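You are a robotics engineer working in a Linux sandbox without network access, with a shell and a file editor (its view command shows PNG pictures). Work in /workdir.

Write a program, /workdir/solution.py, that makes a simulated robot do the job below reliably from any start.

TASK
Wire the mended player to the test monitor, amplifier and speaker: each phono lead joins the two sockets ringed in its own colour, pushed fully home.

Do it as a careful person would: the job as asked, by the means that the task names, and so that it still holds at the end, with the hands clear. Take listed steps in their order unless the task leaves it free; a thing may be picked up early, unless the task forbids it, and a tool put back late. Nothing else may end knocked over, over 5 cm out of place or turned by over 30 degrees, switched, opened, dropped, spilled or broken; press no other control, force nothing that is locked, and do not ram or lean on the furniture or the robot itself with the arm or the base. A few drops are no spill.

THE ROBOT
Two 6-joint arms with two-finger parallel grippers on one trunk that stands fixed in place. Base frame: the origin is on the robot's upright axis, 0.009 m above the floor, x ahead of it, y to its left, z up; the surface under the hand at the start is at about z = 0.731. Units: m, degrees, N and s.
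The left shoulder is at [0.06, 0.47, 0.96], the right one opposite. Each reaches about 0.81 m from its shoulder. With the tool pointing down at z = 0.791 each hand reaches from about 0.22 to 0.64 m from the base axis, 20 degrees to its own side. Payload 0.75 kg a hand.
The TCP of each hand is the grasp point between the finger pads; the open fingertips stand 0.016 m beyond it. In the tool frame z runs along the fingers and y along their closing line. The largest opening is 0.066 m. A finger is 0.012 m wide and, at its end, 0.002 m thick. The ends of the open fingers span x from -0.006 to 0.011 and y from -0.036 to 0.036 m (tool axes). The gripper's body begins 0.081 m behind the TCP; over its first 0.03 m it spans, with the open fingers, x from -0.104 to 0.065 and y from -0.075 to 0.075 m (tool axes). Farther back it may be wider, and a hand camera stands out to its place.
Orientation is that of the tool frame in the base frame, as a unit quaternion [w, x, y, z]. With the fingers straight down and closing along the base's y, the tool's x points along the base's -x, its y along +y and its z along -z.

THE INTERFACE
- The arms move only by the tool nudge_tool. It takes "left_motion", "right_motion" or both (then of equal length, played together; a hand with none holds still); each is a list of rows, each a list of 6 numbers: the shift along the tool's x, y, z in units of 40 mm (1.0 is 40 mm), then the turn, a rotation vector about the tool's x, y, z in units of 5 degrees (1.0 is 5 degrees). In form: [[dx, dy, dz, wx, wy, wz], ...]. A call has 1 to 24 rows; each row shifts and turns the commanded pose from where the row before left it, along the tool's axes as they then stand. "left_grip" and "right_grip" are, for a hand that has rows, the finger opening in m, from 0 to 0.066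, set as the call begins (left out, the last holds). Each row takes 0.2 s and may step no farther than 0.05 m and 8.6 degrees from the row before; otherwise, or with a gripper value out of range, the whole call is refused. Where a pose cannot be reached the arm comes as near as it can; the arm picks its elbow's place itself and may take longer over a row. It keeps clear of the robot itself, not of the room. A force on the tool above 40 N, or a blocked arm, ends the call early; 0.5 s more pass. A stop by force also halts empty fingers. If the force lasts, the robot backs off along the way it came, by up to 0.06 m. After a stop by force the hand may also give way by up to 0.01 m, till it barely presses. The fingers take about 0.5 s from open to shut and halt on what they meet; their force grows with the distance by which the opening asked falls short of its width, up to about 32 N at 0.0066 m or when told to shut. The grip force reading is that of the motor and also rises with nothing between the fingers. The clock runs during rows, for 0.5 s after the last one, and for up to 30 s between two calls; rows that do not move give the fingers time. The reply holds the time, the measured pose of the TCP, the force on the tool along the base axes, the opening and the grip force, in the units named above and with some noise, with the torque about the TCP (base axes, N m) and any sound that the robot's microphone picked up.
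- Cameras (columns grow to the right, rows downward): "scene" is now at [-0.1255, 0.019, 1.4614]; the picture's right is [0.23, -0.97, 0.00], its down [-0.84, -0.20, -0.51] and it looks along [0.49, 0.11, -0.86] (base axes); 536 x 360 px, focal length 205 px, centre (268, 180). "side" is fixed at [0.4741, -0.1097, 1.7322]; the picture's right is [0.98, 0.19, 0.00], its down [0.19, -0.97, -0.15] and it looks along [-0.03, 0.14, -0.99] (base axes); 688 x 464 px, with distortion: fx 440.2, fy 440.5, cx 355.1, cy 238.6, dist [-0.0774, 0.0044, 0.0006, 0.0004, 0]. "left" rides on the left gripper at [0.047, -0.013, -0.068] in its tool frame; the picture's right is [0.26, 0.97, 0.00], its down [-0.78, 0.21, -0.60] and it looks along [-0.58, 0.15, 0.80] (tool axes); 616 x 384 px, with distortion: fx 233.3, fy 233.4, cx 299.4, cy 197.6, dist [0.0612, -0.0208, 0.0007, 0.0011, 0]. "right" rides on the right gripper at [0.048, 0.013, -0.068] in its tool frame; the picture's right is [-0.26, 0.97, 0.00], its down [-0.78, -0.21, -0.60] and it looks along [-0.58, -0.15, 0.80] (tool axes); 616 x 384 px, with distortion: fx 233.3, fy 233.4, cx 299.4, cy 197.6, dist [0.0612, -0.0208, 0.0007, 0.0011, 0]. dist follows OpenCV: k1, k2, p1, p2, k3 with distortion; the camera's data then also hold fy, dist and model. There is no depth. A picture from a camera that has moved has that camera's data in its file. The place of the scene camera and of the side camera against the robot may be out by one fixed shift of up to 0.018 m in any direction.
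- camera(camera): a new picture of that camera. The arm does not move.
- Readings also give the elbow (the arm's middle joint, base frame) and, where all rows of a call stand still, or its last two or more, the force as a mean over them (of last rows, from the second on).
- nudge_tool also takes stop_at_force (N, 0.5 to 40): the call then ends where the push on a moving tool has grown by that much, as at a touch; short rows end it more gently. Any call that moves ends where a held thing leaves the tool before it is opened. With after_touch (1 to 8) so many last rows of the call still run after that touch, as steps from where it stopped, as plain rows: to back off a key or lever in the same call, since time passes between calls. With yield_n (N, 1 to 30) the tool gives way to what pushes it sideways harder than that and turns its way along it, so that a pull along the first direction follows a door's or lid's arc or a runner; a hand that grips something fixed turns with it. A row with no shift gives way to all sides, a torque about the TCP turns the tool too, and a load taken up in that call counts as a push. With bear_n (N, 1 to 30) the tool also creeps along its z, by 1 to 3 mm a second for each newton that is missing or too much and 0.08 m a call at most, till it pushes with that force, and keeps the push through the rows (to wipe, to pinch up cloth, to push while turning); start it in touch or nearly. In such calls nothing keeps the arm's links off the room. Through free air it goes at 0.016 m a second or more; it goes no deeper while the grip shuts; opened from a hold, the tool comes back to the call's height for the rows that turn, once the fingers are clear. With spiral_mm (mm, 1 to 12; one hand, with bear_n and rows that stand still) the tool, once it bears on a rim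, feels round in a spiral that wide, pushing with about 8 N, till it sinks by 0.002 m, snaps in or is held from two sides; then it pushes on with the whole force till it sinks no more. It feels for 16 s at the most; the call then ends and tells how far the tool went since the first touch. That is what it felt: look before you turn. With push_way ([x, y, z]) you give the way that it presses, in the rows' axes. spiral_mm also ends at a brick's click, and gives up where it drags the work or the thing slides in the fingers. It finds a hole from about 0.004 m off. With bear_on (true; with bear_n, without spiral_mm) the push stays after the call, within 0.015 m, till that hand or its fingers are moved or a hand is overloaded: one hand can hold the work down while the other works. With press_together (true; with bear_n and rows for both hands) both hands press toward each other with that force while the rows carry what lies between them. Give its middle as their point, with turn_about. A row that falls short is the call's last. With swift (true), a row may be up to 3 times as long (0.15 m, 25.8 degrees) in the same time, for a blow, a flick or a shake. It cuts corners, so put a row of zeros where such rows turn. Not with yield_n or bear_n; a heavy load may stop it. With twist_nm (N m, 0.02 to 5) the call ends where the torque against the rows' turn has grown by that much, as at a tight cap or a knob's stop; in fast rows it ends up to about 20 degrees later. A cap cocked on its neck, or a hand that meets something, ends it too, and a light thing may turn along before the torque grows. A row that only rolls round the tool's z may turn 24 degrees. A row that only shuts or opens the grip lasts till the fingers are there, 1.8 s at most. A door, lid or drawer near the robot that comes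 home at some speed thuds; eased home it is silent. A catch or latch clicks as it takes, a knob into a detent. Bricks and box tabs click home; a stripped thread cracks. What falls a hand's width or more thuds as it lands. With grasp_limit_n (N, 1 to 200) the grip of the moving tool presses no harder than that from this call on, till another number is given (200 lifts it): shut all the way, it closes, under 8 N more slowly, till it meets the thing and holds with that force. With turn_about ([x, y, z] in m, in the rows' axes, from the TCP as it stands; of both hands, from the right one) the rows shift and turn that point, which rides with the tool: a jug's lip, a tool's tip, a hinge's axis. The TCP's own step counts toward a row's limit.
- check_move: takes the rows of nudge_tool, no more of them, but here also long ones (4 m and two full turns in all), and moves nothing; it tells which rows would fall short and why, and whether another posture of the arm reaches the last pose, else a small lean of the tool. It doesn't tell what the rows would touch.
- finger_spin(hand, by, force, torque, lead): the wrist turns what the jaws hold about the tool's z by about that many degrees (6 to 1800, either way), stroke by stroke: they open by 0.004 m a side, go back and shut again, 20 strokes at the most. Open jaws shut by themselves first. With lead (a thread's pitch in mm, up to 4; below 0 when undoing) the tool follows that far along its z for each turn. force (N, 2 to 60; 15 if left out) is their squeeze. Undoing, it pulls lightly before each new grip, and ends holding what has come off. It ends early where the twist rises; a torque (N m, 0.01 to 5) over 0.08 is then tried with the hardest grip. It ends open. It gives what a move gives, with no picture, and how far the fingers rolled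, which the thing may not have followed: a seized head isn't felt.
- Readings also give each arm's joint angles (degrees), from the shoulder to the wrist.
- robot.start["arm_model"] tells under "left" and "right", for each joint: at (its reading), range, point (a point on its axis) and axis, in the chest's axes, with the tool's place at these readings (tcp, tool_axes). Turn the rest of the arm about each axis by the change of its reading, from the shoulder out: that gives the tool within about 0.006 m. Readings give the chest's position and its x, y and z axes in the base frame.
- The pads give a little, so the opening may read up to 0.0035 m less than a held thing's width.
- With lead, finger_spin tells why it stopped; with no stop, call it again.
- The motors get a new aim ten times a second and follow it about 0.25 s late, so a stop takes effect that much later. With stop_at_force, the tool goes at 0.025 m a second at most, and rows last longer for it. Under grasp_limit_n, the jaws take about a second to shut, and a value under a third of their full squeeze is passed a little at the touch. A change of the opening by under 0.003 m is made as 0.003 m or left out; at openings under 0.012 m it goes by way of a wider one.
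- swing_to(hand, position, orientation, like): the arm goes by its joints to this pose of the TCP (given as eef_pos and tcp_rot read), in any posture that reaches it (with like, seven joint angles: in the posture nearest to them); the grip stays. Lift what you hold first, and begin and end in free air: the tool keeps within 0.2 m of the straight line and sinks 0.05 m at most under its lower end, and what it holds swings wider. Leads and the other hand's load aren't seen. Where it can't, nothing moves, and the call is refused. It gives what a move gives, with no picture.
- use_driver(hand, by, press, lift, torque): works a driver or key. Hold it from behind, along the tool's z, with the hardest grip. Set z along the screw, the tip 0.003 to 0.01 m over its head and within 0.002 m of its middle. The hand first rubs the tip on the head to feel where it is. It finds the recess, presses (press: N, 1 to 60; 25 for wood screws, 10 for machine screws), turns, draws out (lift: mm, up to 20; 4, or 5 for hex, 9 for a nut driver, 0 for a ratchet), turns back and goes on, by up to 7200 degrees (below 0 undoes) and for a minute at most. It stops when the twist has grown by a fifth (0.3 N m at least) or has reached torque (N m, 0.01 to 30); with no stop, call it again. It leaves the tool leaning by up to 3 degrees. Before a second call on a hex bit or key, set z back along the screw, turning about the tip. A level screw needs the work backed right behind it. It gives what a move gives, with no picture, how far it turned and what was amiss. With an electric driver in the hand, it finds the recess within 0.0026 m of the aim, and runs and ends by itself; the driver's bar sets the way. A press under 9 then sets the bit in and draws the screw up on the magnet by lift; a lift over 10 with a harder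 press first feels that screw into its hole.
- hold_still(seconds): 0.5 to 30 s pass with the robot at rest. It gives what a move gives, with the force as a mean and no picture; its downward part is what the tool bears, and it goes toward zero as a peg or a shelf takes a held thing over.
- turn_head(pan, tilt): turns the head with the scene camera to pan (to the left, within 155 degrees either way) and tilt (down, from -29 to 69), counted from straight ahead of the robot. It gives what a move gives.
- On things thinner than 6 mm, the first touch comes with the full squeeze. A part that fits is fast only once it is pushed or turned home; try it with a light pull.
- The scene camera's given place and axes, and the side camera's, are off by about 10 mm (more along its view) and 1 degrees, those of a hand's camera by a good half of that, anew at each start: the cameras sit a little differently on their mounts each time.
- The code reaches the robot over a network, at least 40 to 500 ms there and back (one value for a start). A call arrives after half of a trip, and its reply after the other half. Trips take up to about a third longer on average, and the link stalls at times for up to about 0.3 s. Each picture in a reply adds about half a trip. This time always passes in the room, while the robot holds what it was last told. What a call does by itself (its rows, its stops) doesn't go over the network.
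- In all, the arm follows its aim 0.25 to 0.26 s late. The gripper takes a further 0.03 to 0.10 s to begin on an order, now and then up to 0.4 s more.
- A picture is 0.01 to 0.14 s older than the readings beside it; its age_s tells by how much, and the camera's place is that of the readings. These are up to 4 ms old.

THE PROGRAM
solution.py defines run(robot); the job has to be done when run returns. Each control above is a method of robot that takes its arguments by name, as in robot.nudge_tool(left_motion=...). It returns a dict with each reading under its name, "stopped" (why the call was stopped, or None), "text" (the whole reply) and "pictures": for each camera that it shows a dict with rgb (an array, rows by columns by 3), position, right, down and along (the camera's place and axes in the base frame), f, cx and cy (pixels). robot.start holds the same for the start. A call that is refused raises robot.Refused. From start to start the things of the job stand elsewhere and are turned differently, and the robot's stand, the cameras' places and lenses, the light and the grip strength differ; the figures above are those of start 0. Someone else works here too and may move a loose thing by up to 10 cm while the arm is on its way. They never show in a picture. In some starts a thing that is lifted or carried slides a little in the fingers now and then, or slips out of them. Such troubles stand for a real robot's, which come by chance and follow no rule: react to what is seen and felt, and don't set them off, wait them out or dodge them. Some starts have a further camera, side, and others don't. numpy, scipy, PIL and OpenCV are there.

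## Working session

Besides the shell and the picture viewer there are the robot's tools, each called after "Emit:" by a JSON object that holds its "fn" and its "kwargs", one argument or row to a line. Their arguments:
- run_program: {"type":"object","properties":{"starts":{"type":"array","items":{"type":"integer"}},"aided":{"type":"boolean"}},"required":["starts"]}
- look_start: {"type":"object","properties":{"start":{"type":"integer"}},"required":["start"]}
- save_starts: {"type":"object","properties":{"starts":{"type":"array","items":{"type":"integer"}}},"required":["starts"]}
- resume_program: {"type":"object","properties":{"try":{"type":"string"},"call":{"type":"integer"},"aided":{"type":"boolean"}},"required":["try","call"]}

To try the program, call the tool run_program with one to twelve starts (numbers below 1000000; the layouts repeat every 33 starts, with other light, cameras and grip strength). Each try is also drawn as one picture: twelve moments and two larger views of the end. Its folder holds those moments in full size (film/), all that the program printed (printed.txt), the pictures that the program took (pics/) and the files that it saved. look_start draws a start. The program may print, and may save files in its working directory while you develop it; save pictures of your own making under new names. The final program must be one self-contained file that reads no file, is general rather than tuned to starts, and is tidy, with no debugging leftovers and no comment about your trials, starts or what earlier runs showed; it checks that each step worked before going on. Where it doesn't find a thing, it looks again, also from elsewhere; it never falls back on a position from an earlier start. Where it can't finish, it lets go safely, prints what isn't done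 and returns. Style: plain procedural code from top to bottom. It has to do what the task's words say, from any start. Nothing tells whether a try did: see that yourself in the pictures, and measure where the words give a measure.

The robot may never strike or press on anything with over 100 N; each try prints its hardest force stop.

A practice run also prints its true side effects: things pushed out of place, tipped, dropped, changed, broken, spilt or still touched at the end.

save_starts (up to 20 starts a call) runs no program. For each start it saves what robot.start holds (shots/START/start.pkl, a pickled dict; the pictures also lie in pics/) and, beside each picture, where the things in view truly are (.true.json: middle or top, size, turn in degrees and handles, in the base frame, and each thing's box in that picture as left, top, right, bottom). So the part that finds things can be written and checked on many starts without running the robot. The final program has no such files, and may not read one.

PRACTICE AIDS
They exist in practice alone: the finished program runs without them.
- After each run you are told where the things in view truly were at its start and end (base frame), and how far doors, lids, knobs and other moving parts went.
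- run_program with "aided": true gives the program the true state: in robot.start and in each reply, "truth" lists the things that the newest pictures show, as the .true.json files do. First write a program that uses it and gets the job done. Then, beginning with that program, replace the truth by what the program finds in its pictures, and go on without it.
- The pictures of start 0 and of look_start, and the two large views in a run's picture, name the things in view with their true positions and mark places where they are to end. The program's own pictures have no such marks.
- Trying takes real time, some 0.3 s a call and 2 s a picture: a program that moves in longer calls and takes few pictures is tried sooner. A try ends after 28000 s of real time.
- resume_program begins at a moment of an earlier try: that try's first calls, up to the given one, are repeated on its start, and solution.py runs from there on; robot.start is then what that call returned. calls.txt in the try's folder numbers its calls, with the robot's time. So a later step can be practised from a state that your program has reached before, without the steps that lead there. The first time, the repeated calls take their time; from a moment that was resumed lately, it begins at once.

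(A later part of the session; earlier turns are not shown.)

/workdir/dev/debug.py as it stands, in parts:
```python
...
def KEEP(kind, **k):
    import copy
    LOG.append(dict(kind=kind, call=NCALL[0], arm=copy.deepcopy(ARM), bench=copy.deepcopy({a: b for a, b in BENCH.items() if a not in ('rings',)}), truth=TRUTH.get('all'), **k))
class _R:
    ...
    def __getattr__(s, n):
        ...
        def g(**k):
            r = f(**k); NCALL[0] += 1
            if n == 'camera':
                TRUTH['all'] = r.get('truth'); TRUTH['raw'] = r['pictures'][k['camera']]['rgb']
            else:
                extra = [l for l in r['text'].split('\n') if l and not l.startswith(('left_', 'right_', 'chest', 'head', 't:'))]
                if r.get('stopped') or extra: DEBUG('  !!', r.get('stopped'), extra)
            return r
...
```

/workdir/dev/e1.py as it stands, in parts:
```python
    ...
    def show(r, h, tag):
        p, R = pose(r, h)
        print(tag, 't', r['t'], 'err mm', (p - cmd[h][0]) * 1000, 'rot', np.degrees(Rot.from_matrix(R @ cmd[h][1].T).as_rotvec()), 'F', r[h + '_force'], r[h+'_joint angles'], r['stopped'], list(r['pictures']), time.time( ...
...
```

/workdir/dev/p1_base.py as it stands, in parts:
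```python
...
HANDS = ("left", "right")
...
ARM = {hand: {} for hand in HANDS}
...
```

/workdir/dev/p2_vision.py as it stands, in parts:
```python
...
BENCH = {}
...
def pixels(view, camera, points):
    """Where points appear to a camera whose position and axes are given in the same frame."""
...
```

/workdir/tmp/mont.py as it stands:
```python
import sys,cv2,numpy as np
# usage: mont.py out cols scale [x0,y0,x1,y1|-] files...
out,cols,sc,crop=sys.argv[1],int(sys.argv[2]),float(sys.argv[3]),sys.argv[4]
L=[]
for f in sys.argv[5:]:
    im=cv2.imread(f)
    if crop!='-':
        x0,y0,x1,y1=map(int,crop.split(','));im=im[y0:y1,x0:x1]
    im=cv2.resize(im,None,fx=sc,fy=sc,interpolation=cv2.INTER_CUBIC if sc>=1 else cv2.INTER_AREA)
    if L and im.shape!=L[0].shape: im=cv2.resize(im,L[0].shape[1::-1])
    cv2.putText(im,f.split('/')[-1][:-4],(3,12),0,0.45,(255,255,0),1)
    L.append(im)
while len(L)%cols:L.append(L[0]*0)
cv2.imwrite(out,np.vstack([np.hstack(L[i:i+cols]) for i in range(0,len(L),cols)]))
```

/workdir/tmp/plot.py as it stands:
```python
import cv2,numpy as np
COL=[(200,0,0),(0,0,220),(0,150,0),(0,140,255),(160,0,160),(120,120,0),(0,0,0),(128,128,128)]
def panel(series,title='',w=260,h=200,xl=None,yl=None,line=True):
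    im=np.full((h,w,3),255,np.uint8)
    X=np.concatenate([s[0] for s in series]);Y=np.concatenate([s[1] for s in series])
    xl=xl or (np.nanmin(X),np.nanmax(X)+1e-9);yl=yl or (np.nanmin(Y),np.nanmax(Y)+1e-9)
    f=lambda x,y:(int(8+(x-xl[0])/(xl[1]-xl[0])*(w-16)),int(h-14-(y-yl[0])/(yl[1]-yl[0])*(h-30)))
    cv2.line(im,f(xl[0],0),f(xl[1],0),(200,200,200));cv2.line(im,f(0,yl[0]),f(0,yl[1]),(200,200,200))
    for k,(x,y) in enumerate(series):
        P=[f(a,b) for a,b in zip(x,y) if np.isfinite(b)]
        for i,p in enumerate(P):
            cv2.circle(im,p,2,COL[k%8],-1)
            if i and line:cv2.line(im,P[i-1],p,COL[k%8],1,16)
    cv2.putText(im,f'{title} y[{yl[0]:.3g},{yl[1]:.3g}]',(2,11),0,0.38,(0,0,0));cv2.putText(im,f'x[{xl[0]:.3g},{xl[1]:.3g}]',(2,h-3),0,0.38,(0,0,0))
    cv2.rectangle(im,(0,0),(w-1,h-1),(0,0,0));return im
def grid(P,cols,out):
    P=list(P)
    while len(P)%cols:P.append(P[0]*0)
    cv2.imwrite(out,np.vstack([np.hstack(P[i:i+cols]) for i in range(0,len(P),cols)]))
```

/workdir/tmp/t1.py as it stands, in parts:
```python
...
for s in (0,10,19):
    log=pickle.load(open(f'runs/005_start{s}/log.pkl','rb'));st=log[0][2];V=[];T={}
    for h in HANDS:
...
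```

```bash
cd /workdir && cut -c1-230 runs/007_start0/printed.txt | sed 's/  */ /g'
```

```text
[0] route left 1 0.027 0.078 [-52. 4. 109. -2. 57. 9.]
[1] !! None ["left joints allow a turn about the tool's z of: [160.0, -180.0]"]
[2] route left 1 0.027 0.087 [-71. 8. 112. 45. 55. -96.]
[3] !! None ["left joints allow a turn about the tool's z of: [270.0, -70.0]"]
[4] route left 1 0.027 0.109 [-54. -19. 142. 44. 44. -83.]
[5] !! None ["left joints allow a turn about the tool's z of: [260.0, -90.0]"]
[6] route right 1 0.027 0.118 [ 52. 4. 109. 2. 57. -9.]
[7] !! None ["right joints allow a turn about the tool's z of: [180.0, -160.0]"]
[8] route right 1 0.027 0.12 [ 71. 8. 112. -45. 55. 96.]
[9] !! None ["right joints allow a turn about the tool's z of: [70.0, -270.0]"]
[10] route right 1 0.027 0.121 [ 54. -19. 142. -44. 44. 83.]
[11] !! None ["right joints allow a turn about the tool's z of: [90.0, -260.0]"]
[12] calibrate 29 29 0.225
[12] calibrate 29 29 0.225
[12] route left 1 0.027 0.088 [ -40. 14. 133. 97. 29. -131.]
[13] !! None ["left joints allow a turn about the tool's z of: [300.0, -40.0]"]
[14] route left 1 0.027 0.073 [-47. 26. 104. 49. 34. -86.]
[15] !! None ["left joints allow a turn about the tool's z of: [260.0, -90.0]"]
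[16] route left 1 0.027 0.048 [-37. 19. 110. -10. 22. 16.]
[17] !! None ["left joints allow a turn about the tool's z of: [160.0, -190.0]"]
[18] route left 1 0.027 0.049 [-49. 27. 85. 0. 68. 41.]
[19] !! None ["left joints allow a turn about the tool's z of: [130.0, -210.0]"]
[20] route left 1 0.027 0.091 [-34. 11. 110. 0. 59. 56.]
[21] !! None ["left joints allow a turn about the tool's z of: [120.0, -230.0]"]
[22] route left 1 0.027 0.092 [-21. -32. 128. 6. 70. -23.]
[23] !! None ["left joints allow a turn about the tool's z of: [190.0, -150.0]"]
[23] route right 1 0.027 0.088 [ 34. 13. 136. -97. 30. 133.]
[24] !! None ["right joints allow a turn about the tool's z of: [40.0, -300.0]"]
[25] route right 1 0.027 0.071 [ 39. 21. 115. -55. 26. 85.]
[26] !! None ["right joints allow a turn about the tool's z of: [90.0, -250.0]"]
[27] route right 1 0.027 0.044 [ 26. 14. 118. -152. -22. 136.]
[28] !! None ["right joints allow a turn about the tool's z of: [40.0, -310.0]"]
[29] route right 1 0.027 0.047 [ 49. 27. 85. 0. 68. -41.]
[30] !! None ["right joints allow a turn about the tool's z of: [200.0, -140.0]"]
[31] !! None ["right joints allow a turn about the tool's z of: [210.0, -130.0]"]
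[32] route right 1 0.027 0.099 [ 34. 11. 110. 0. 59. -56.]
[33] !! None ["right joints allow a turn about the tool's z of: [230.0, -110.0]"]
[34] route right 1 0.027 0.101 [ 21. -32. 128. -6. 70. 23.]
[35] !! None ["right joints allow a turn about the tool's z of: [150.0, -190.0]"]
[35] calibrate 55 55 0.266
[35] left [-0.1 -0.4 0.2 2.6 0.3 0.2 -0. -0.4 1.7 0.4 -0.3 0. ] [ 5.4 -7.2 -7.3]
[35] right [-0. -0.7 0.1 2. -2.2 2.2 0. 0.4 -1.7 -0. 0.1 0.1] [ 0.5 -5.4 -9.2]
[35] white [504.3 66.3 738.6] -100.598 0.906 0.207
[35] yellow [333.3 127.4 738.6] -113.542 1.0 0.23
[35] white [459.9 73.4 738.6] -100.312 1.0 0.232
[35] yellow [292.7 145. 738.6] -113.505 1.0 0.233
[35] red [435.3 -91.5 738.5] 65.689 1.0 0.248
[35] red [ 476. -109.7 738.5] 65.71 1.0 0.258
[35] blue [377. -32.5 738.5] 67.49 1.0 0.261
[35] blue [336.5 -14.6 738.5] 69.046 1.0 0.271
[35] route left 1 0.027 0.067 [-41. 29. 107. -37. 42. 100.]
[36] !! None ["left joints allow a turn about the tool's z of: [70.0, -270.0]"]
[37] fit [ 0.9 -0.2 1.6] 7.905 [ 0.3 -0.1 -1.3] 1.0 [([0.289, 0.137, 0.737], -25.0, 90), ([0.329, 0.12, 0.737], -28.0, 90)]
[37] settle [ 0.1 -0.4 25.6] [-3.3 3.2 2. ]
[38] !! None ["left joints allow a turn about the tool's z of: [70.0, -280.0]"]
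[38] settle [-2.3 1. 0.8] [ 0.3 -1.6 2. ]
[39] fit [-0.3 -0.6 -0.6] 7.287 [-0.2 0.1 1.1] 0.984 [([0.289, 0.137, 0.737], -25.0, 90), ([0.329, 0.12, 0.737], -28.0, 90)]
[39] settle [-2.1 1.6 19.5] [ 0.3 -1.6 2. ]
[40] !! None ["left joints allow a turn about the tool's z of: [70.0, -280.0]"]
[40] settle [ 3. -2.1 1. ] [-2.6 3.1 3.1]
[41] !! None ["left joints allow a turn about the tool's z of: [70.0, -280.0]"]
[41] settle [0.5 0.3 0.1] [ 4. -3.8 -2.6]
[43] !! None ["left joints allow a turn about the tool's z of: [70.0, -280.0]"]
[43] shut 10.9 [ 0.3 -0.5 -1.4]
[44] [([0.289, 0.137, 0.737], -25.0, 90), ([0.328, 0.12, 0.737], 137.0, 90)]
[45] !! None ["left joints allow a turn about the tool's z of: [70.0, -270.0]"]
[46] held [ 3.2 0.4 13.6] [-0.2 0.4 -0.3] [ 0.1 -0. 0.2] 0.3 [([0.288, 0.138, 0.737], -24.0, 90), ([0.33, 0.117, 0.782], 98.0, 90)]
[46] route left 1 0.027 0.06 [ -44. 31. 98. -149. -36. 112.]
[47] !! None ["left joints allow a turn about the tool's z of: [60.0, -280.0]"]
[48] held [ 3.5 0.3 13.4] [ 0.3 -0.1 -0.2] [ 0.3 -0.2 0.6] 0.3 [([0.288, 0.138, 0.737], -24.0, 90), ([0.465, 0.163, 0.798], -71.0, 90)]
[48] settle [-19.6 -0.2 9.4] [-5.6 4.1 0.8]
[49] !! None ["left joints allow a turn about the tool's z of: [60.0, -290.0]"]
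[49] settle [-2. -0.2 0.4] [-5.4 4.3 0.6]
[49] at 0.02 [-21.9 -0.6 20.4] [-5.4 4.3 0.6] 10.9
[50] held [ 3.5 0.2 13.3] [ 0.3 -0.2 -0.2] [ 0.4 -0.2 0.8] 0.3 [([0.288, 0.138, 0.737], -24.0, 90), ([0.483, 0.163, 0.788], -168.0, 90)]
[50] settle [-9.9 -0.4 20.4] [-5.4 4.3 0.6]
[51] !! None ["left joints allow a turn about the tool's z of: [60.0, -290.0]"]
[51] settle [ 0.5 -1.8 0.3] [-3.4 3.5 2. ]
[52] !! None ["left joints allow a turn about the tool's z of: [60.0, -290.0]"]
[52] settle [-0.9 0.2 -1.9] [ 2.5 -4. -1.8]
[53] !! None ["left joints allow a turn about the tool's z of: [60.0, -290.0]"]
[53] settle [-0.7 1. -1.3] [-0.2 -0.3 -3.2]
[54] !! None ["left joints allow a turn about the tool's z of: [60.0, -290.0]"]
[54] settle [ 0.9 -1.2 2.8] [ 3.4 -2.3 -4. ]
[55] !! None ["left joints allow a turn about the tool's z of: [60.0, -290.0]"]
[55] settle [ 0.4 0.1 -0.2] [-4.6 3.4 1.9]
[55] at 0.012 [-11.6 -0.1 -0.2] [-4.6 3.4 1.9] 10.9
[56] held [ 3.5 0.2 13.4] [ 0.3 -0.2 -0.2] [ 0.4 -0.2 0.8] 0.3 [([0.289, 0.137, 0.737], -24.0, 90), ([0.493, 0.164, 0.768], 122.0, 90)]
[56] settle [-6.6 0. -0.2] [-4.6 3.4 1.9]
[57] !! None ["left joints allow a turn about the tool's z of: [60.0, -290.0]"]
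[57] settle [-2.3 0. -0. ] [-6.4 4.4 1.5]
[58] !! None ["left joints allow a turn about the tool's z of: [60.0, -290.0]"]
[58] settle [-0.7 -1.6 0.3] [-1.9 1.7 1.8]
[59] !! None ["left joints allow a turn about the tool's z of: [60.0, -290.0]"]
[59] settle [ 1.1 -0.8 0.9] [ 0.3 -0.9 1.8]
[60] !! None ["left joints allow a turn about the tool's z of: [60.0, -290.0]"]
[60] settle [0.3 0.6 0. ] [-1.2 0.9 2.3]
[60] at 0.005 [-4.7 0.5 0. ] [-1.2 0.9 2.3] 10.9
[61] held [ 3.6 0.2 13.2] [ 0.4 -0.2 -0.4] [ 0.5 -0.3 1.1] 0.3 [([0.289, 0.137, 0.737], -24.0, 90), ([0.499, 0.165, 0.768], 103.0, 90)]
[61] settle [-2.7 0.6 0. ] [-1.2 0.9 2.3]
[62] !! None ["left joints allow a turn about the tool's z of: [60.0, -290.0]"]
[62] settle [-2.5 1.2 -0.8] [-6. 4.2 1.8]
[63] !! None ["left joints allow a turn about the tool's z of: [60.0, -290.0]"]
[63] settle [-0.3 0.3 0.2] [-4.5 3.2 1.3]
[63] at 0.002 [-2.3 0.3 0.2] [-4.5 3.2 1.3] 10.9
[64] held [ 3.6 0.1 13.3] [ 0.4 -0.3 -0.3] [ 0.5 -0.2 1. ] 0.3 [([0.289, 0.137, 0.737], -24.0, 90), ([0.503, 0.164, 0.768], 57.0, 90)]
[64] settle [-4.3 0.3 0.2] [-4.5 3.2 1.3]
[65] !! None ["left joints allow a turn about the tool's z of: [60.0, -290.0]"]
[65] at -0.002 [0.1 0.7 0.9] [-6.4 3.8 1.8] 10.9
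[66] held [ 3.6 0.1 13.2] [ 0.4 -0.3 -0.3] [ 0.5 -0.3 1.1] 0.3 [([0.289, 0.137, 0.737], -24.0, 90), ([0.505, 0.164, 0.769], 165.0, 90)]
[66] settle [-5.9 0.6 0.9] [-6.4 3.8 1.8]
[67] !! None ["left joints allow a turn about the tool's z of: [50.0, -290.0]"]
[67] at -0.006 [ 2.4 -0.6 -0.8] [-10.5 6.6 4. ] 10.9
[68] held [ 3.6 0.1 13.3] [ 0.4 -0.3 -0.2] [ 0.5 -0.2 1. ] 0.3 [([0.289, 0.137, 0.737], -24.0, 90), ([0.506, 0.163, 0.767], 141.0, 90)]
[68] settle [-9.6 -0.9 -0.8] [-10.5 6.6 4. ]
[69] !! None ["left joints allow a turn about the tool's z of: [50.0, -290.0]"]
[69] at -0.012 [ 3.3 -1. -5.8] [-16.8 8.9 4.7] 11.2
[70] held [ 4.4 0.2 15.5] [ 1.2 -0.2 1.9] [-0.4 0.3 -0.9] 0.45 [([0.289, 0.137, 0.737], 156.0, 90), ([0.507, 0.163, 0.763], -40.0, 100)]
[70] settle [-14.7 -1.3 -5.8] [-16.8 8.9 4.7]
[71] !! None ["left joints allow a turn about the tool's z of: [50.0, -290.0]"]
[71] at -0.018 [ 9.4 -1.8 -8.1] [-17.5 7.1 -0.5] 11.2
[72] held [ 3.4 -0.2 14. ] [ 0.2 -0.6 0.4] [-0.1 0.1 -0.1] 0.05 [([0.289, 0.137, 0.737], 156.0, 90), ([0.511, 0.162, 0.761], -34.0, 106)]
[72] settle [-14.6 -2.2 -8.1] [-17.5 7.1 -0.5]
[73] !! None ["left joints allow a turn about the tool's z of: [50.0, -290.0]"]
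[73] at -0.024 [11.7 -2.5 -7.6] [-25.4 9.5 0.1] 10.9
[74] held [ 3.4 -0.3 14.1] [ 0.2 -0.7 0.5] [-0.1 0.1 -0.2] 0.05 [([0.289, 0.137, 0.737], 156.0, 90), ([0.512, 0.161, 0.761], -34.0, 107)]
[75] !! None ["left joints allow a turn about the tool's z of: [50.0, -290.0]"]
[76] !! None ["left joints allow a turn about the tool's z of: [50.0, -290.0]"]
[77] open [([0.289, 0.137, 0.737], 156.0, 90), ([0.51, 0.162, 0.765], -61.0, 96)]
[78] !! None ["left joints allow a turn about the tool's z of: [50.0, -290.0]"]
[79] end [([0.289, 0.137, 0.737], 156.0, 90), ([0.51, 0.162, 0.765], -61.0, 96)]
[79] route left 1 0.027 0.028 [-21. -32. 128. 6. 70. -23.]
[80] !! None ["left joints allow a turn about the tool's z of: [190.0, -150.0]"]
[80] route right 1 0.027 0.066 [ 50. 34. 106. -100. -11. 86.]
[81] !! None ["right joints allow a turn about the tool's z of: [90.0, -260.0]"]
[82] fit [ 3.7 5.6 -1.1] 5.174 [ 1. -0.4 0.7] 1.0 [([0.334, -0.017, 0.737], 156.0, 90), ([0.374, -0.035, 0.737], 156.0, 90)]
[82] settle [-4.4 -5.1 23.3] [-3.3 -3.6 3.8]
[83] !! None ["right joints allow a turn about the tool's z of: [110.0, -250.0]"]
[83] settle [1.2 1.5 4.3] [-0.2 -2.1 3.9]
[84] !! None ["right joints allow a turn about the tool's z of: [110.0, -250.0]"]
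[84] settle [-2.1 -1.1 -1.4] [-1. -0.3 1.3]
[85] fit [ 3. 5.8 -5.6] -0.392 [-0.3 0. 3.1] 0.484 [([0.334, -0.017, 0.737], 156.0, 90), ([0.374, -0.035, 0.737], 156.0, 90)]
[85] settle [-5.1 -6.9 22.1] [-1. -0.3 1.3]
[86] !! None ["right joints allow a turn about the tool's z of: [120.0, -240.0]"]
[86] settle [2.3 0.2 6.1] [-4.9 -7.4 10.4]
[87] !! None ["right joints allow a turn about the tool's z of: [120.0, -240.0]"]
[87] settle [3.3 1.7 6.2] [ -6.8 -11.3 15.9]
[88] !! None ["right joints allow a turn about the tool's z of: [120.0, -240.0]"]
[88] settle [3.4 1.7 6.3] [-3.6 -7. 14.9]
[89] !! None ["right joints allow a turn about the tool's z of: [120.0, -240.0]"]
[89] settle [3. 1.4 6.2] [ 0.5 -3.6 13.7]
[90] !! None ["right joints allow a turn about the tool's z of: [120.0, -240.0]"]
[90] settle [3.5 1.4 6.3] [-3.1 -8.4 22.1]
[91] !! None ["right joints allow a turn about the tool's z of: [120.0, -240.0]"]
[93] !! None ["right joints allow a turn about the tool's z of: [120.0, -240.0]"]
[93] shut 11.2 [-1.4 -7. 22.1]
[94] [([0.334, -0.017, 0.737], 156.0, 90), ([0.379, -0.038, 0.737], -28.0, 90)]
[95] !! None ["right joints allow a turn about the tool's z of: [90.0, -260.0]"]
[96] held [15.9 0.6 5.3] [ 5.8 0.6 -11. ] [ 3.2 -3.3 3.8] 0.9 [([0.334, -0.017, 0.737], 155.0, 90), ([0.354, -0.046, 0.745], -3.0, 85)]
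[96] route right 1 0.026 0.029 [ 39. 26. 117. -88. 22. 115.]
[97] !! None ["right joints allow a turn about the tool's z of: [60.0, -280.0]"]
[98] held [16.7 -0.1 5. ] [ 0.8 -0.7 -0.4] [-2.7 2.9 -3.1] 0.905 [([0.334, -0.017, 0.737], 156.0, 90), ([0.465, -0.237, 0.798], -104.0, 93)]
[98] settle [-20.7 1.1 7.6] [-2. -0.4 -3. ]
[99] !! None ["right joints allow a turn about the tool's z of: [60.0, -280.0]"]
[99] settle [-3.4 1.3 -1.5] [-4.9 -2.4 3. ]
[99] at 0.02 [-23.4 0.9 18.5] [-4.9 -2.4 3. ] 10.9
[100] held [17. -0. 3.7] [ 1.1 -0.6 -1.6] [-3.2 2.3 -3.7] 0.909 [([0.334, -0.017, 0.737], 156.0, 90), ([0.483, -0.236, 0.789], -106.0, 94)]
[100] settle [-11.4 1.1 18.5] [-4.9 -2.4 3. ]
[101] !! None ["right joints allow a turn about the tool's z of: [60.0, -290.0]"]
[101] settle [0.8 0.7 0.5] [-5.3 -3.2 1.5]
[102] !! None ["right joints allow a turn about the tool's z of: [60.0, -290.0]"]
[102] settle [1.2 0.5 0.5] [1.3 0.8 1.5]
[103] !! None ["right joints allow a turn about the tool's z of: [60.0, -290.0]"]
[103] settle [-0.8 -0.9 -1.2] [2.5 2.3 0.6]
[104] !! None ["right joints allow a turn about the tool's z of: [60.0, -290.0]"]
[104] settle [ 0.3 -0.1 -0.3] [-2.7 -1.1 -1.3]
[104] at 0.012 [-11.7 -0.3 -0.3] [-2.7 -1.1 -1.3] 10.9
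[105] held [17.1 -0. 4. ] [ 1.2 -0.6 -1.3] [-2.6 2.5 -2.9] 1.0 [([0.334, -0.017, 0.737], 156.0, 90), ([0.494, -0.237, 0.769], -105.0, 94)]
[105] settle [-6.7 -0.2 -0.3] [-2.7 -1.1 -1.3]
[106] !! None ["right joints allow a turn about the tool's z of: [60.0, -290.0]"]
[106] settle [-0.8 1.4 0.9] [-5.3 -3. 2.7]
[107] !! None ["right joints allow a turn about the tool's z of: [60.0, -290.0]"]
[107] settle [0. 1.1 0.4] [-3.8 -1.7 3. ]
[108] !! None ["right joints allow a turn about the tool's z of: [60.0, -290.0]"]
[108] settle [ 1.6 -0.2 1. ] [-1.6 -0.3 1.4]
[109] !! None ["right joints allow a turn about the tool's z of: [60.0, -290.0]"]
[109] settle [ 0.6 -0.8 0.2] [-0.8 -0.8 0.4]
[110] !! None ["right joints allow a turn about the tool's z of: [60.0, -290.0]"]
[110] settle [-1. -2. -1.1] [3.3 1. 2.1]
[111] !! None ["right joints allow a turn about the tool's z of: [60.0, -290.0]"]
[111] settle [-1.6 -1.5 -1.6] [-3.3 -3.9 1.9]
[112] !! None ["right joints allow a turn about the tool's z of: [60.0, -290.0]"]
[112] settle [ 0.4 -0.6 -0.1] [-4.1 -3.1 1.1]
[112] at 0.005 [-4.6 -0.7 -0.1] [-4.1 -3.1 1.1] 10.9
[113] held [16.8 -0.1 4.6] [ 0.9 -0.7 -0.7] [-2.8 2.4 -3.2] 0.952 [([0.334, -0.017, 0.737], 156.0, 90), ([0.5, -0.238, 0.769], -105.0, 94)]
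[113] settle [-2.6 -0.7 -0.1] [-4.1 -3.1 1.1]
[114] !! None ["right joints allow a turn about the tool's z of: [60.0, -290.0]"]
[114] settle [-1.1 1.1 0.9] [-4.1 -1.7 3.7]
[115] !! None ["right joints allow a turn about the tool's z of: [60.0, -290.0]"]
[115] settle [-0.4 0.7 1.5] [-5.7 -3. 2.6]
[116] !! None ["right joints allow a turn about the tool's z of: [60.0, -290.0]"]
[116] settle [1. 1.6 2.5] [-1.8 -0.2 2.1]
[117] !! None ["right joints allow a turn about the tool's z of: [60.0, -290.0]"]
[117] settle [-1.1 0. -0.1] [0.7 1.1 1.6]
[118] !! None ["right joints allow a turn about the tool's z of: [60.0, -290.0]"]
[118] settle [-1.7 0.4 -1.7] [-4.4 -1.6 1.9]
[119] !! None ["right joints allow a turn about the tool's z of: [60.0, -290.0]"]
[119] settle [ 0. -0.3 -0.6] [-3.5 -2.9 1.2]
[119] at 0.002 [-2. -0.3 -0.6] [-3.5 -2.9 1.2] 10.9
[120] held [17. -0. 4.3] [ 1.1 -0.6 -1. ] [-2.5 2.5 -2.8] 0.952 [([0.334, -0.017, 0.737], 156.0, 90), ([0.503, -0.238, 0.769], -106.0, 94)]
[120] settle [-4. -0.4 -0.6] [-3.5 -2.9 1.2]
[121] !! None ["right joints allow a turn about the tool's z of: [60.0, -290.0]"]
[121] at -0.002 [ 1.3 -1.7 0.4] [-5.3 -3.2 2.1] 10.9
[122] held [17. -0.1 4.3] [ 1.1 -0.7 -1. ] [-2.6 2.4 -3. ] 1.0 [([0.334, -0.017, 0.737], 156.0, 90), ([0.506, -0.239, 0.77], -108.0, 94)]
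[122] settle [-4.7 -1.8 0.4] [-5.3 -3.2 2.1]
[123] !! None ["right joints allow a turn about the tool's z of: [60.0, -280.0]"]
[123] at -0.006 [ 3. 1.4 -1.7] [-5.6 -3.7 2.4] 10.9
[124] held [17.1 -0. 4. ] [ 1.2 -0.7 -1.3] [-2.7 2.3 -3.1] 0.952 [([0.334, -0.017, 0.737], 156.0, 90), ([0.508, -0.236, 0.768], -104.0, 93)]
[124] settle [-9. 1.1 -1.7] [-5.6 -3.7 2.4]
[125] !! None ["right joints allow a turn about the tool's z of: [60.0, -280.0]"]
[125] at -0.012 [ 3.8 2.1 -4. ] [-14.1 -5.1 4.9] 10.9
[126] held [15. -0.2 7.6] [-0.9 -0.8 2.3] [-2.2 0.1 -2.6] 0.667 [([0.334, -0.017, 0.737], 156.0, 90), ([0.508, -0.236, 0.765], -124.0, 98)]
[126] settle [-14.2 1.8 -4. ] [-14.1 -5.1 4.9]
[127] !! None ["right joints allow a turn about the tool's z of: [70.0, -280.0]"]
[127] at -0.018 [ 7.6 2.1 -8.3] [-25.3 -9.4 9.1] 10.9
[128] held [16.4 0.7 9. ] [0.5 0.1 3.7] [-5.7 -2.6 -7.9] 0.708 [([0.334, -0.017, 0.737], 156.0, 90), ([0.512, -0.235, 0.759], -149.0, 111)]
[128] settle [-16.4 1.7 -8.3] [-25.3 -9.4 9.1]
[129] !! stopped in row 4 (right hand): the force on the tool passed its limit at 40 N (the readings are from after the stop); the commanded pose is now the measured one ["right joints allow a turn about the tool's z of: [70.0, 
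[129] at -0.024 [ 9.1 2.8 -9.6] [-1.4 -1.2 2.2] 10.9
[130] held [16.6 0.8 9.3] [0.7 0.2 4. ] [-6. -3.2 -8.5] 0.708 [([0.334, -0.017, 0.737], 156.0, 90), ([0.513, -0.234, 0.757], -153.0, 115)]
[131] !! None ["right joints allow a turn about the tool's z of: [70.0, -280.0]", 'stops so far: 1, the hardest at 40 N']
[132] !! None ["right joints allow a turn about the tool's z of: [70.0, -280.0]", 'stops so far: 1, the hardest at 40 N']
[133] open [([0.334, -0.017, 0.737], 156.0, 90), ([0.513, -0.234, 0.758], -150.0, 112)]
[134] !! None ["right joints allow a turn about the tool's z of: [80.0, -270.0]", 'stops so far: 1, the hardest at 40 N']
[135] end [([0.334, -0.017, 0.737], 156.0, 90), ([0.513, -0.234, 0.758], -150.0, 112)]
[135] route right 1 0.016 0.019 [ 21. -32. 128. -6. 70. 23.]
[136] !! None ["right joints allow a turn about the tool's z of: [150.0, -190.0]", 'stops so far: 1, the hardest at 40 N']
 
```

View /workdir/runs/007_start0/film.png

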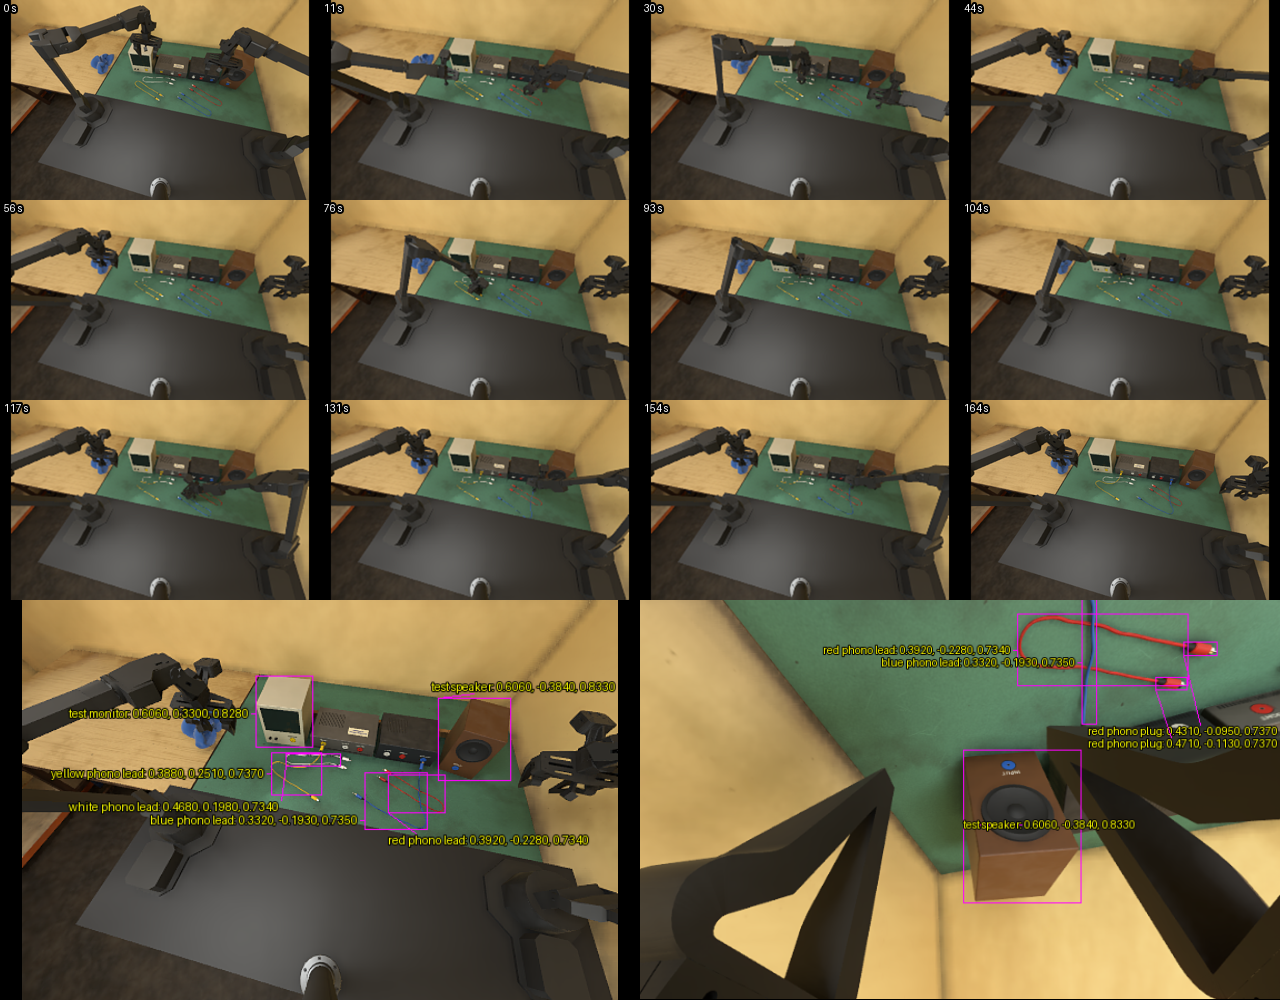

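```bash
cd /workdir && sed -i "s/('left_', 'right_', 'chest', 'head', 't:')/('left_', 'right_', 'chest', 'head', 't:', 'left joints allow', 'right joints allow', 'stops so far')/" dev/debug.py && P=runs/007_start0/pics && python3 tmp/mont.py tmp/a.png 4 2 200,70,360,230 $P/{039,042,044,046,050,056,064,068,070,074,077,079}_left.png && python3 tmp/mont.py tmp/b.png 4 1.6 280,40,480,240 $P/{082,085,092,094,096,100,105,120,126,130,133,135}_right.png
```

```text
[ WARN:0@0.008] global loadsave.cpp:275 findDecoder imread_('runs/007_start0/pics/039_left.png'): can't open/read file: check file path/integrity
Traceback (most recent call last):
  File "/workdir/tmp/mont.py", line 8, in <module>
    x0,y0,x1,y1=map(int,crop.split(','));im=im[y0:y1,x0:x1]
                                            ~~^^^^^^^^^^^^^
TypeError: 'NoneType' object is not subscriptable
```

View /workdir/tmp/a.png

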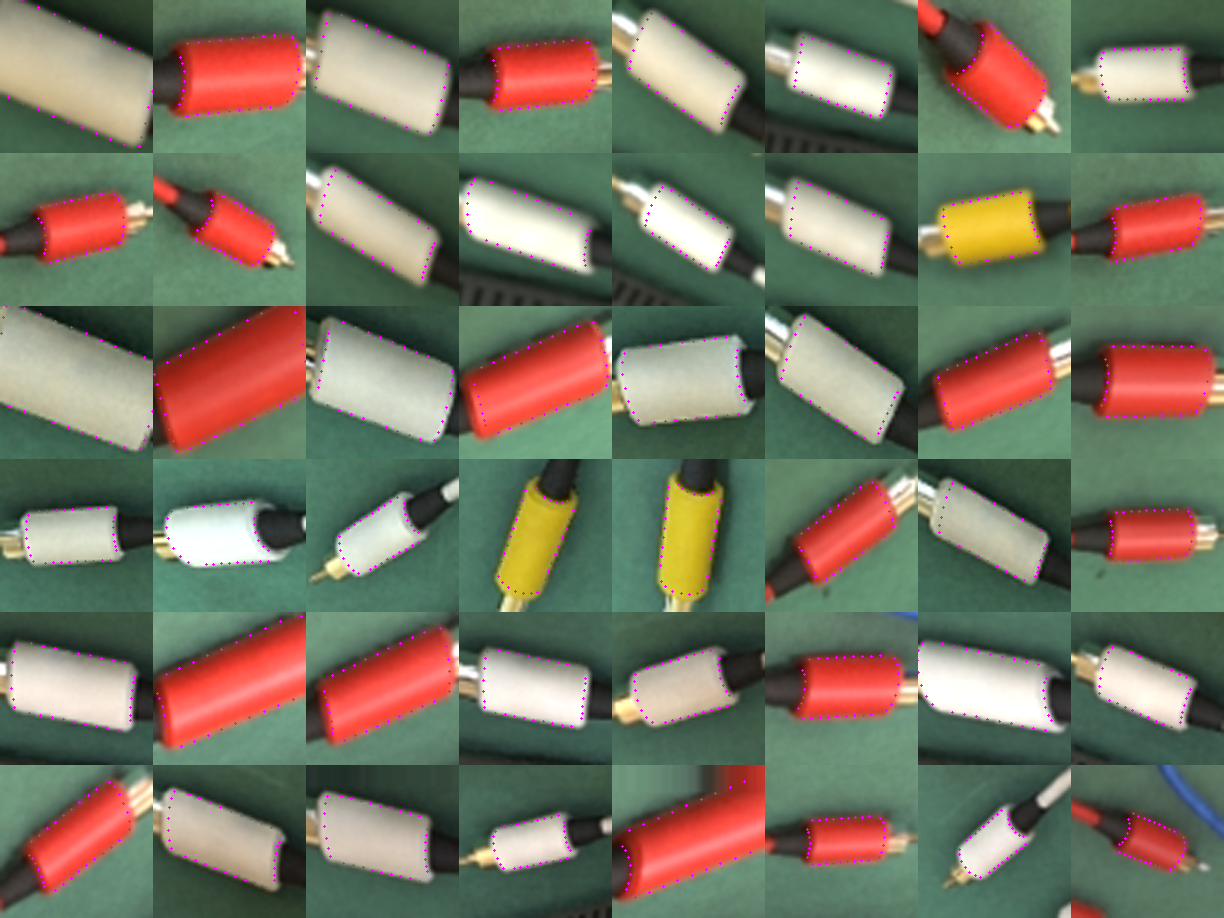

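View /workdir/tmp/b.png

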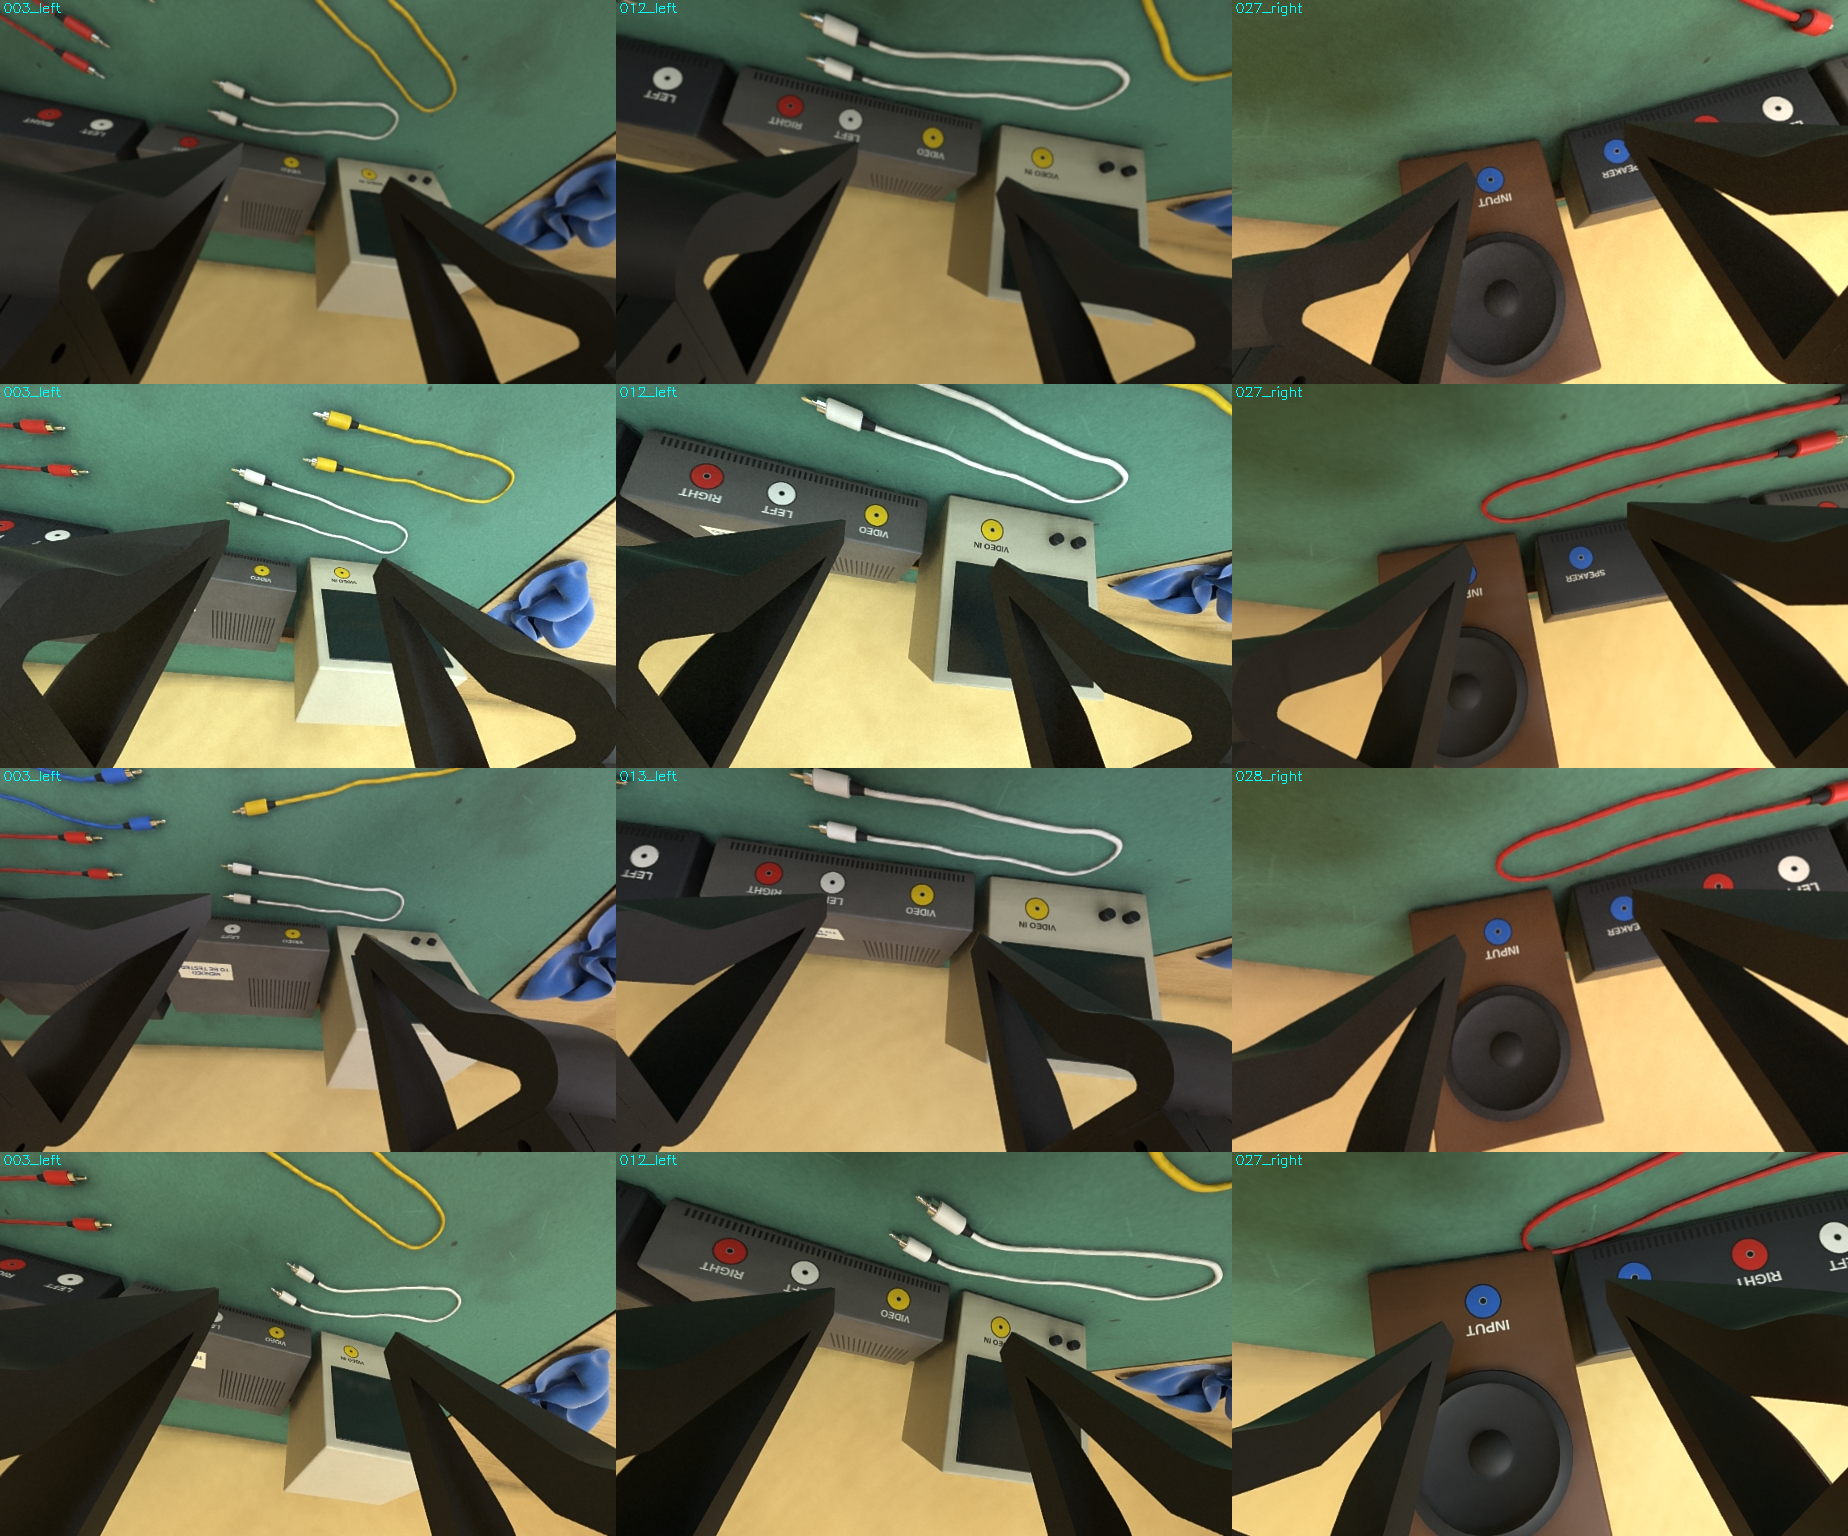

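```bash
cd /workdir && rm -f tmp/a.png tmp/b.png; head -5 runs/007_start0/calls.txt | cut -c1-150; cat > dev/load.py <<'E'
# exec(open('dev/load.py').read()); E=load('007_start0') -> {call id: entry}; v=use(E[id]) restores ARM/BENCH and gives the view
import pickle,glob,os,sys,time
for _f in sorted(glob.glob('/workdir/dev/p[0-9]*.py')):exec(open(_f).read())
exec(open('/workdir/tmp/plot.py').read())
np.set_printoptions(precision=2,suppress=True,linewidth=200)
DEBUG=KEEP=lambda *a,**k:0
def load(d):
    d=glob.glob('/workdir/runs/'+d.replace(':','_start'))[0];L=pickle.load(open(d+'/log.pkl','rb'))
    F=sorted([f for f in glob.glob(d+'/pics/*.png') if '/000_' not in f and f.endswith(('left.png','right.png'))],key=lambda f:int(os.path.basename(f).split('_')[0]))
    V=[e for e in L if e['kind']=='view']
    for e,f in zip(V,F):e['file']=f
    load.all=L
    return {e['call']:e for e in V}
def use(e,state=None):
    st=state or e
    for h in HANDS:ARM[h].clear();ARM[h].update(st['arm'][h])
    BENCH.clear();BENCH.update(st['bench'])
    raw=cv2.imread(e['file']);return dict(e['view'],rgb=np.float32(raw[:,:,::-1]*e['scale']),raw=raw)
def crop(v,c=None,size=160,zoom=2,marks=(),text=''):
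    c=np.round(pixels(v,ARM[v['hand']]['mount'],np.array([0.004,0,0.0135])) if c is None else c)
    im=cv2.resize(cv2.getRectSubPix(v['raw'],(size+1,size+1),tuple(map(float,c))),None,fx=zoom,fy=zoom,interpolation=cv2.INTER_CUBIC)
    for k,m in enumerate(marks):
        for q in np.reshape(m,(-1,2)):cv2.circle(im,tuple(np.round(((q-c+size/2+.5)*zoom-.5)*16).astype(int)),16,[(255,0,255),(255,255,0),(0,255,0)][k%3],-1,16,4)
    im=np.ascontiguousarray(im[::-1,::-1]);cv2.putText(im,f"{v.get('id','')} {text}",(3,12),0,0.42,(255,255,0),1);return im
E
cat > dev/show.py <<'E'
# show.py RUN:START cols size|0 zoom ids...  -> tmp/a.png (upright crops round the grip; size 0 = whole picture); a-b gives a range
exec(open('/workdir/dev/load.py').read())
if os.path.exists('tmp/a.png'):os.remove('tmp/a.png')
E=load(sys.argv[1]);size=int(sys.argv[3]);zoom=float(sys.argv[4]);L=[]
for a in sys.argv[5:]:
    if ':' in a:E=load(a);continue
    lo,hi=map(int,(a.split('-')*2)[:2])
    for i in [i for i in E if lo<=i<=hi] or [min(E,key=lambda i:abs(i-lo))]:
        v=use(E[i])
        if size:L.append(crop(v,None,size,zoom))
        else:
            im=cv2.resize(v['raw'][::-1,::-1][100:],None,fx=zoom,fy=zoom,interpolation=cv2.INTER_AREA);cv2.putText(im,f"{i} {v['hand']}",(3,12),0,0.45,(255,255,0),1);L.append(im)
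grid(L,int(sys.argv[2]),'tmp/a.png')
E
python3 dev/show.py 007:0 5 140 1.9 39 42 44 46 48 50 56 64 68 70 74 77 79 82 85 92 94 96 100 105 120 126 130 133 135
```

```text
1 2.2 s nudge_tool
2 2.4 s camera
3 6.3 s nudge_tool
4 6.4 s camera
5 8.5 s nudge_tool
```

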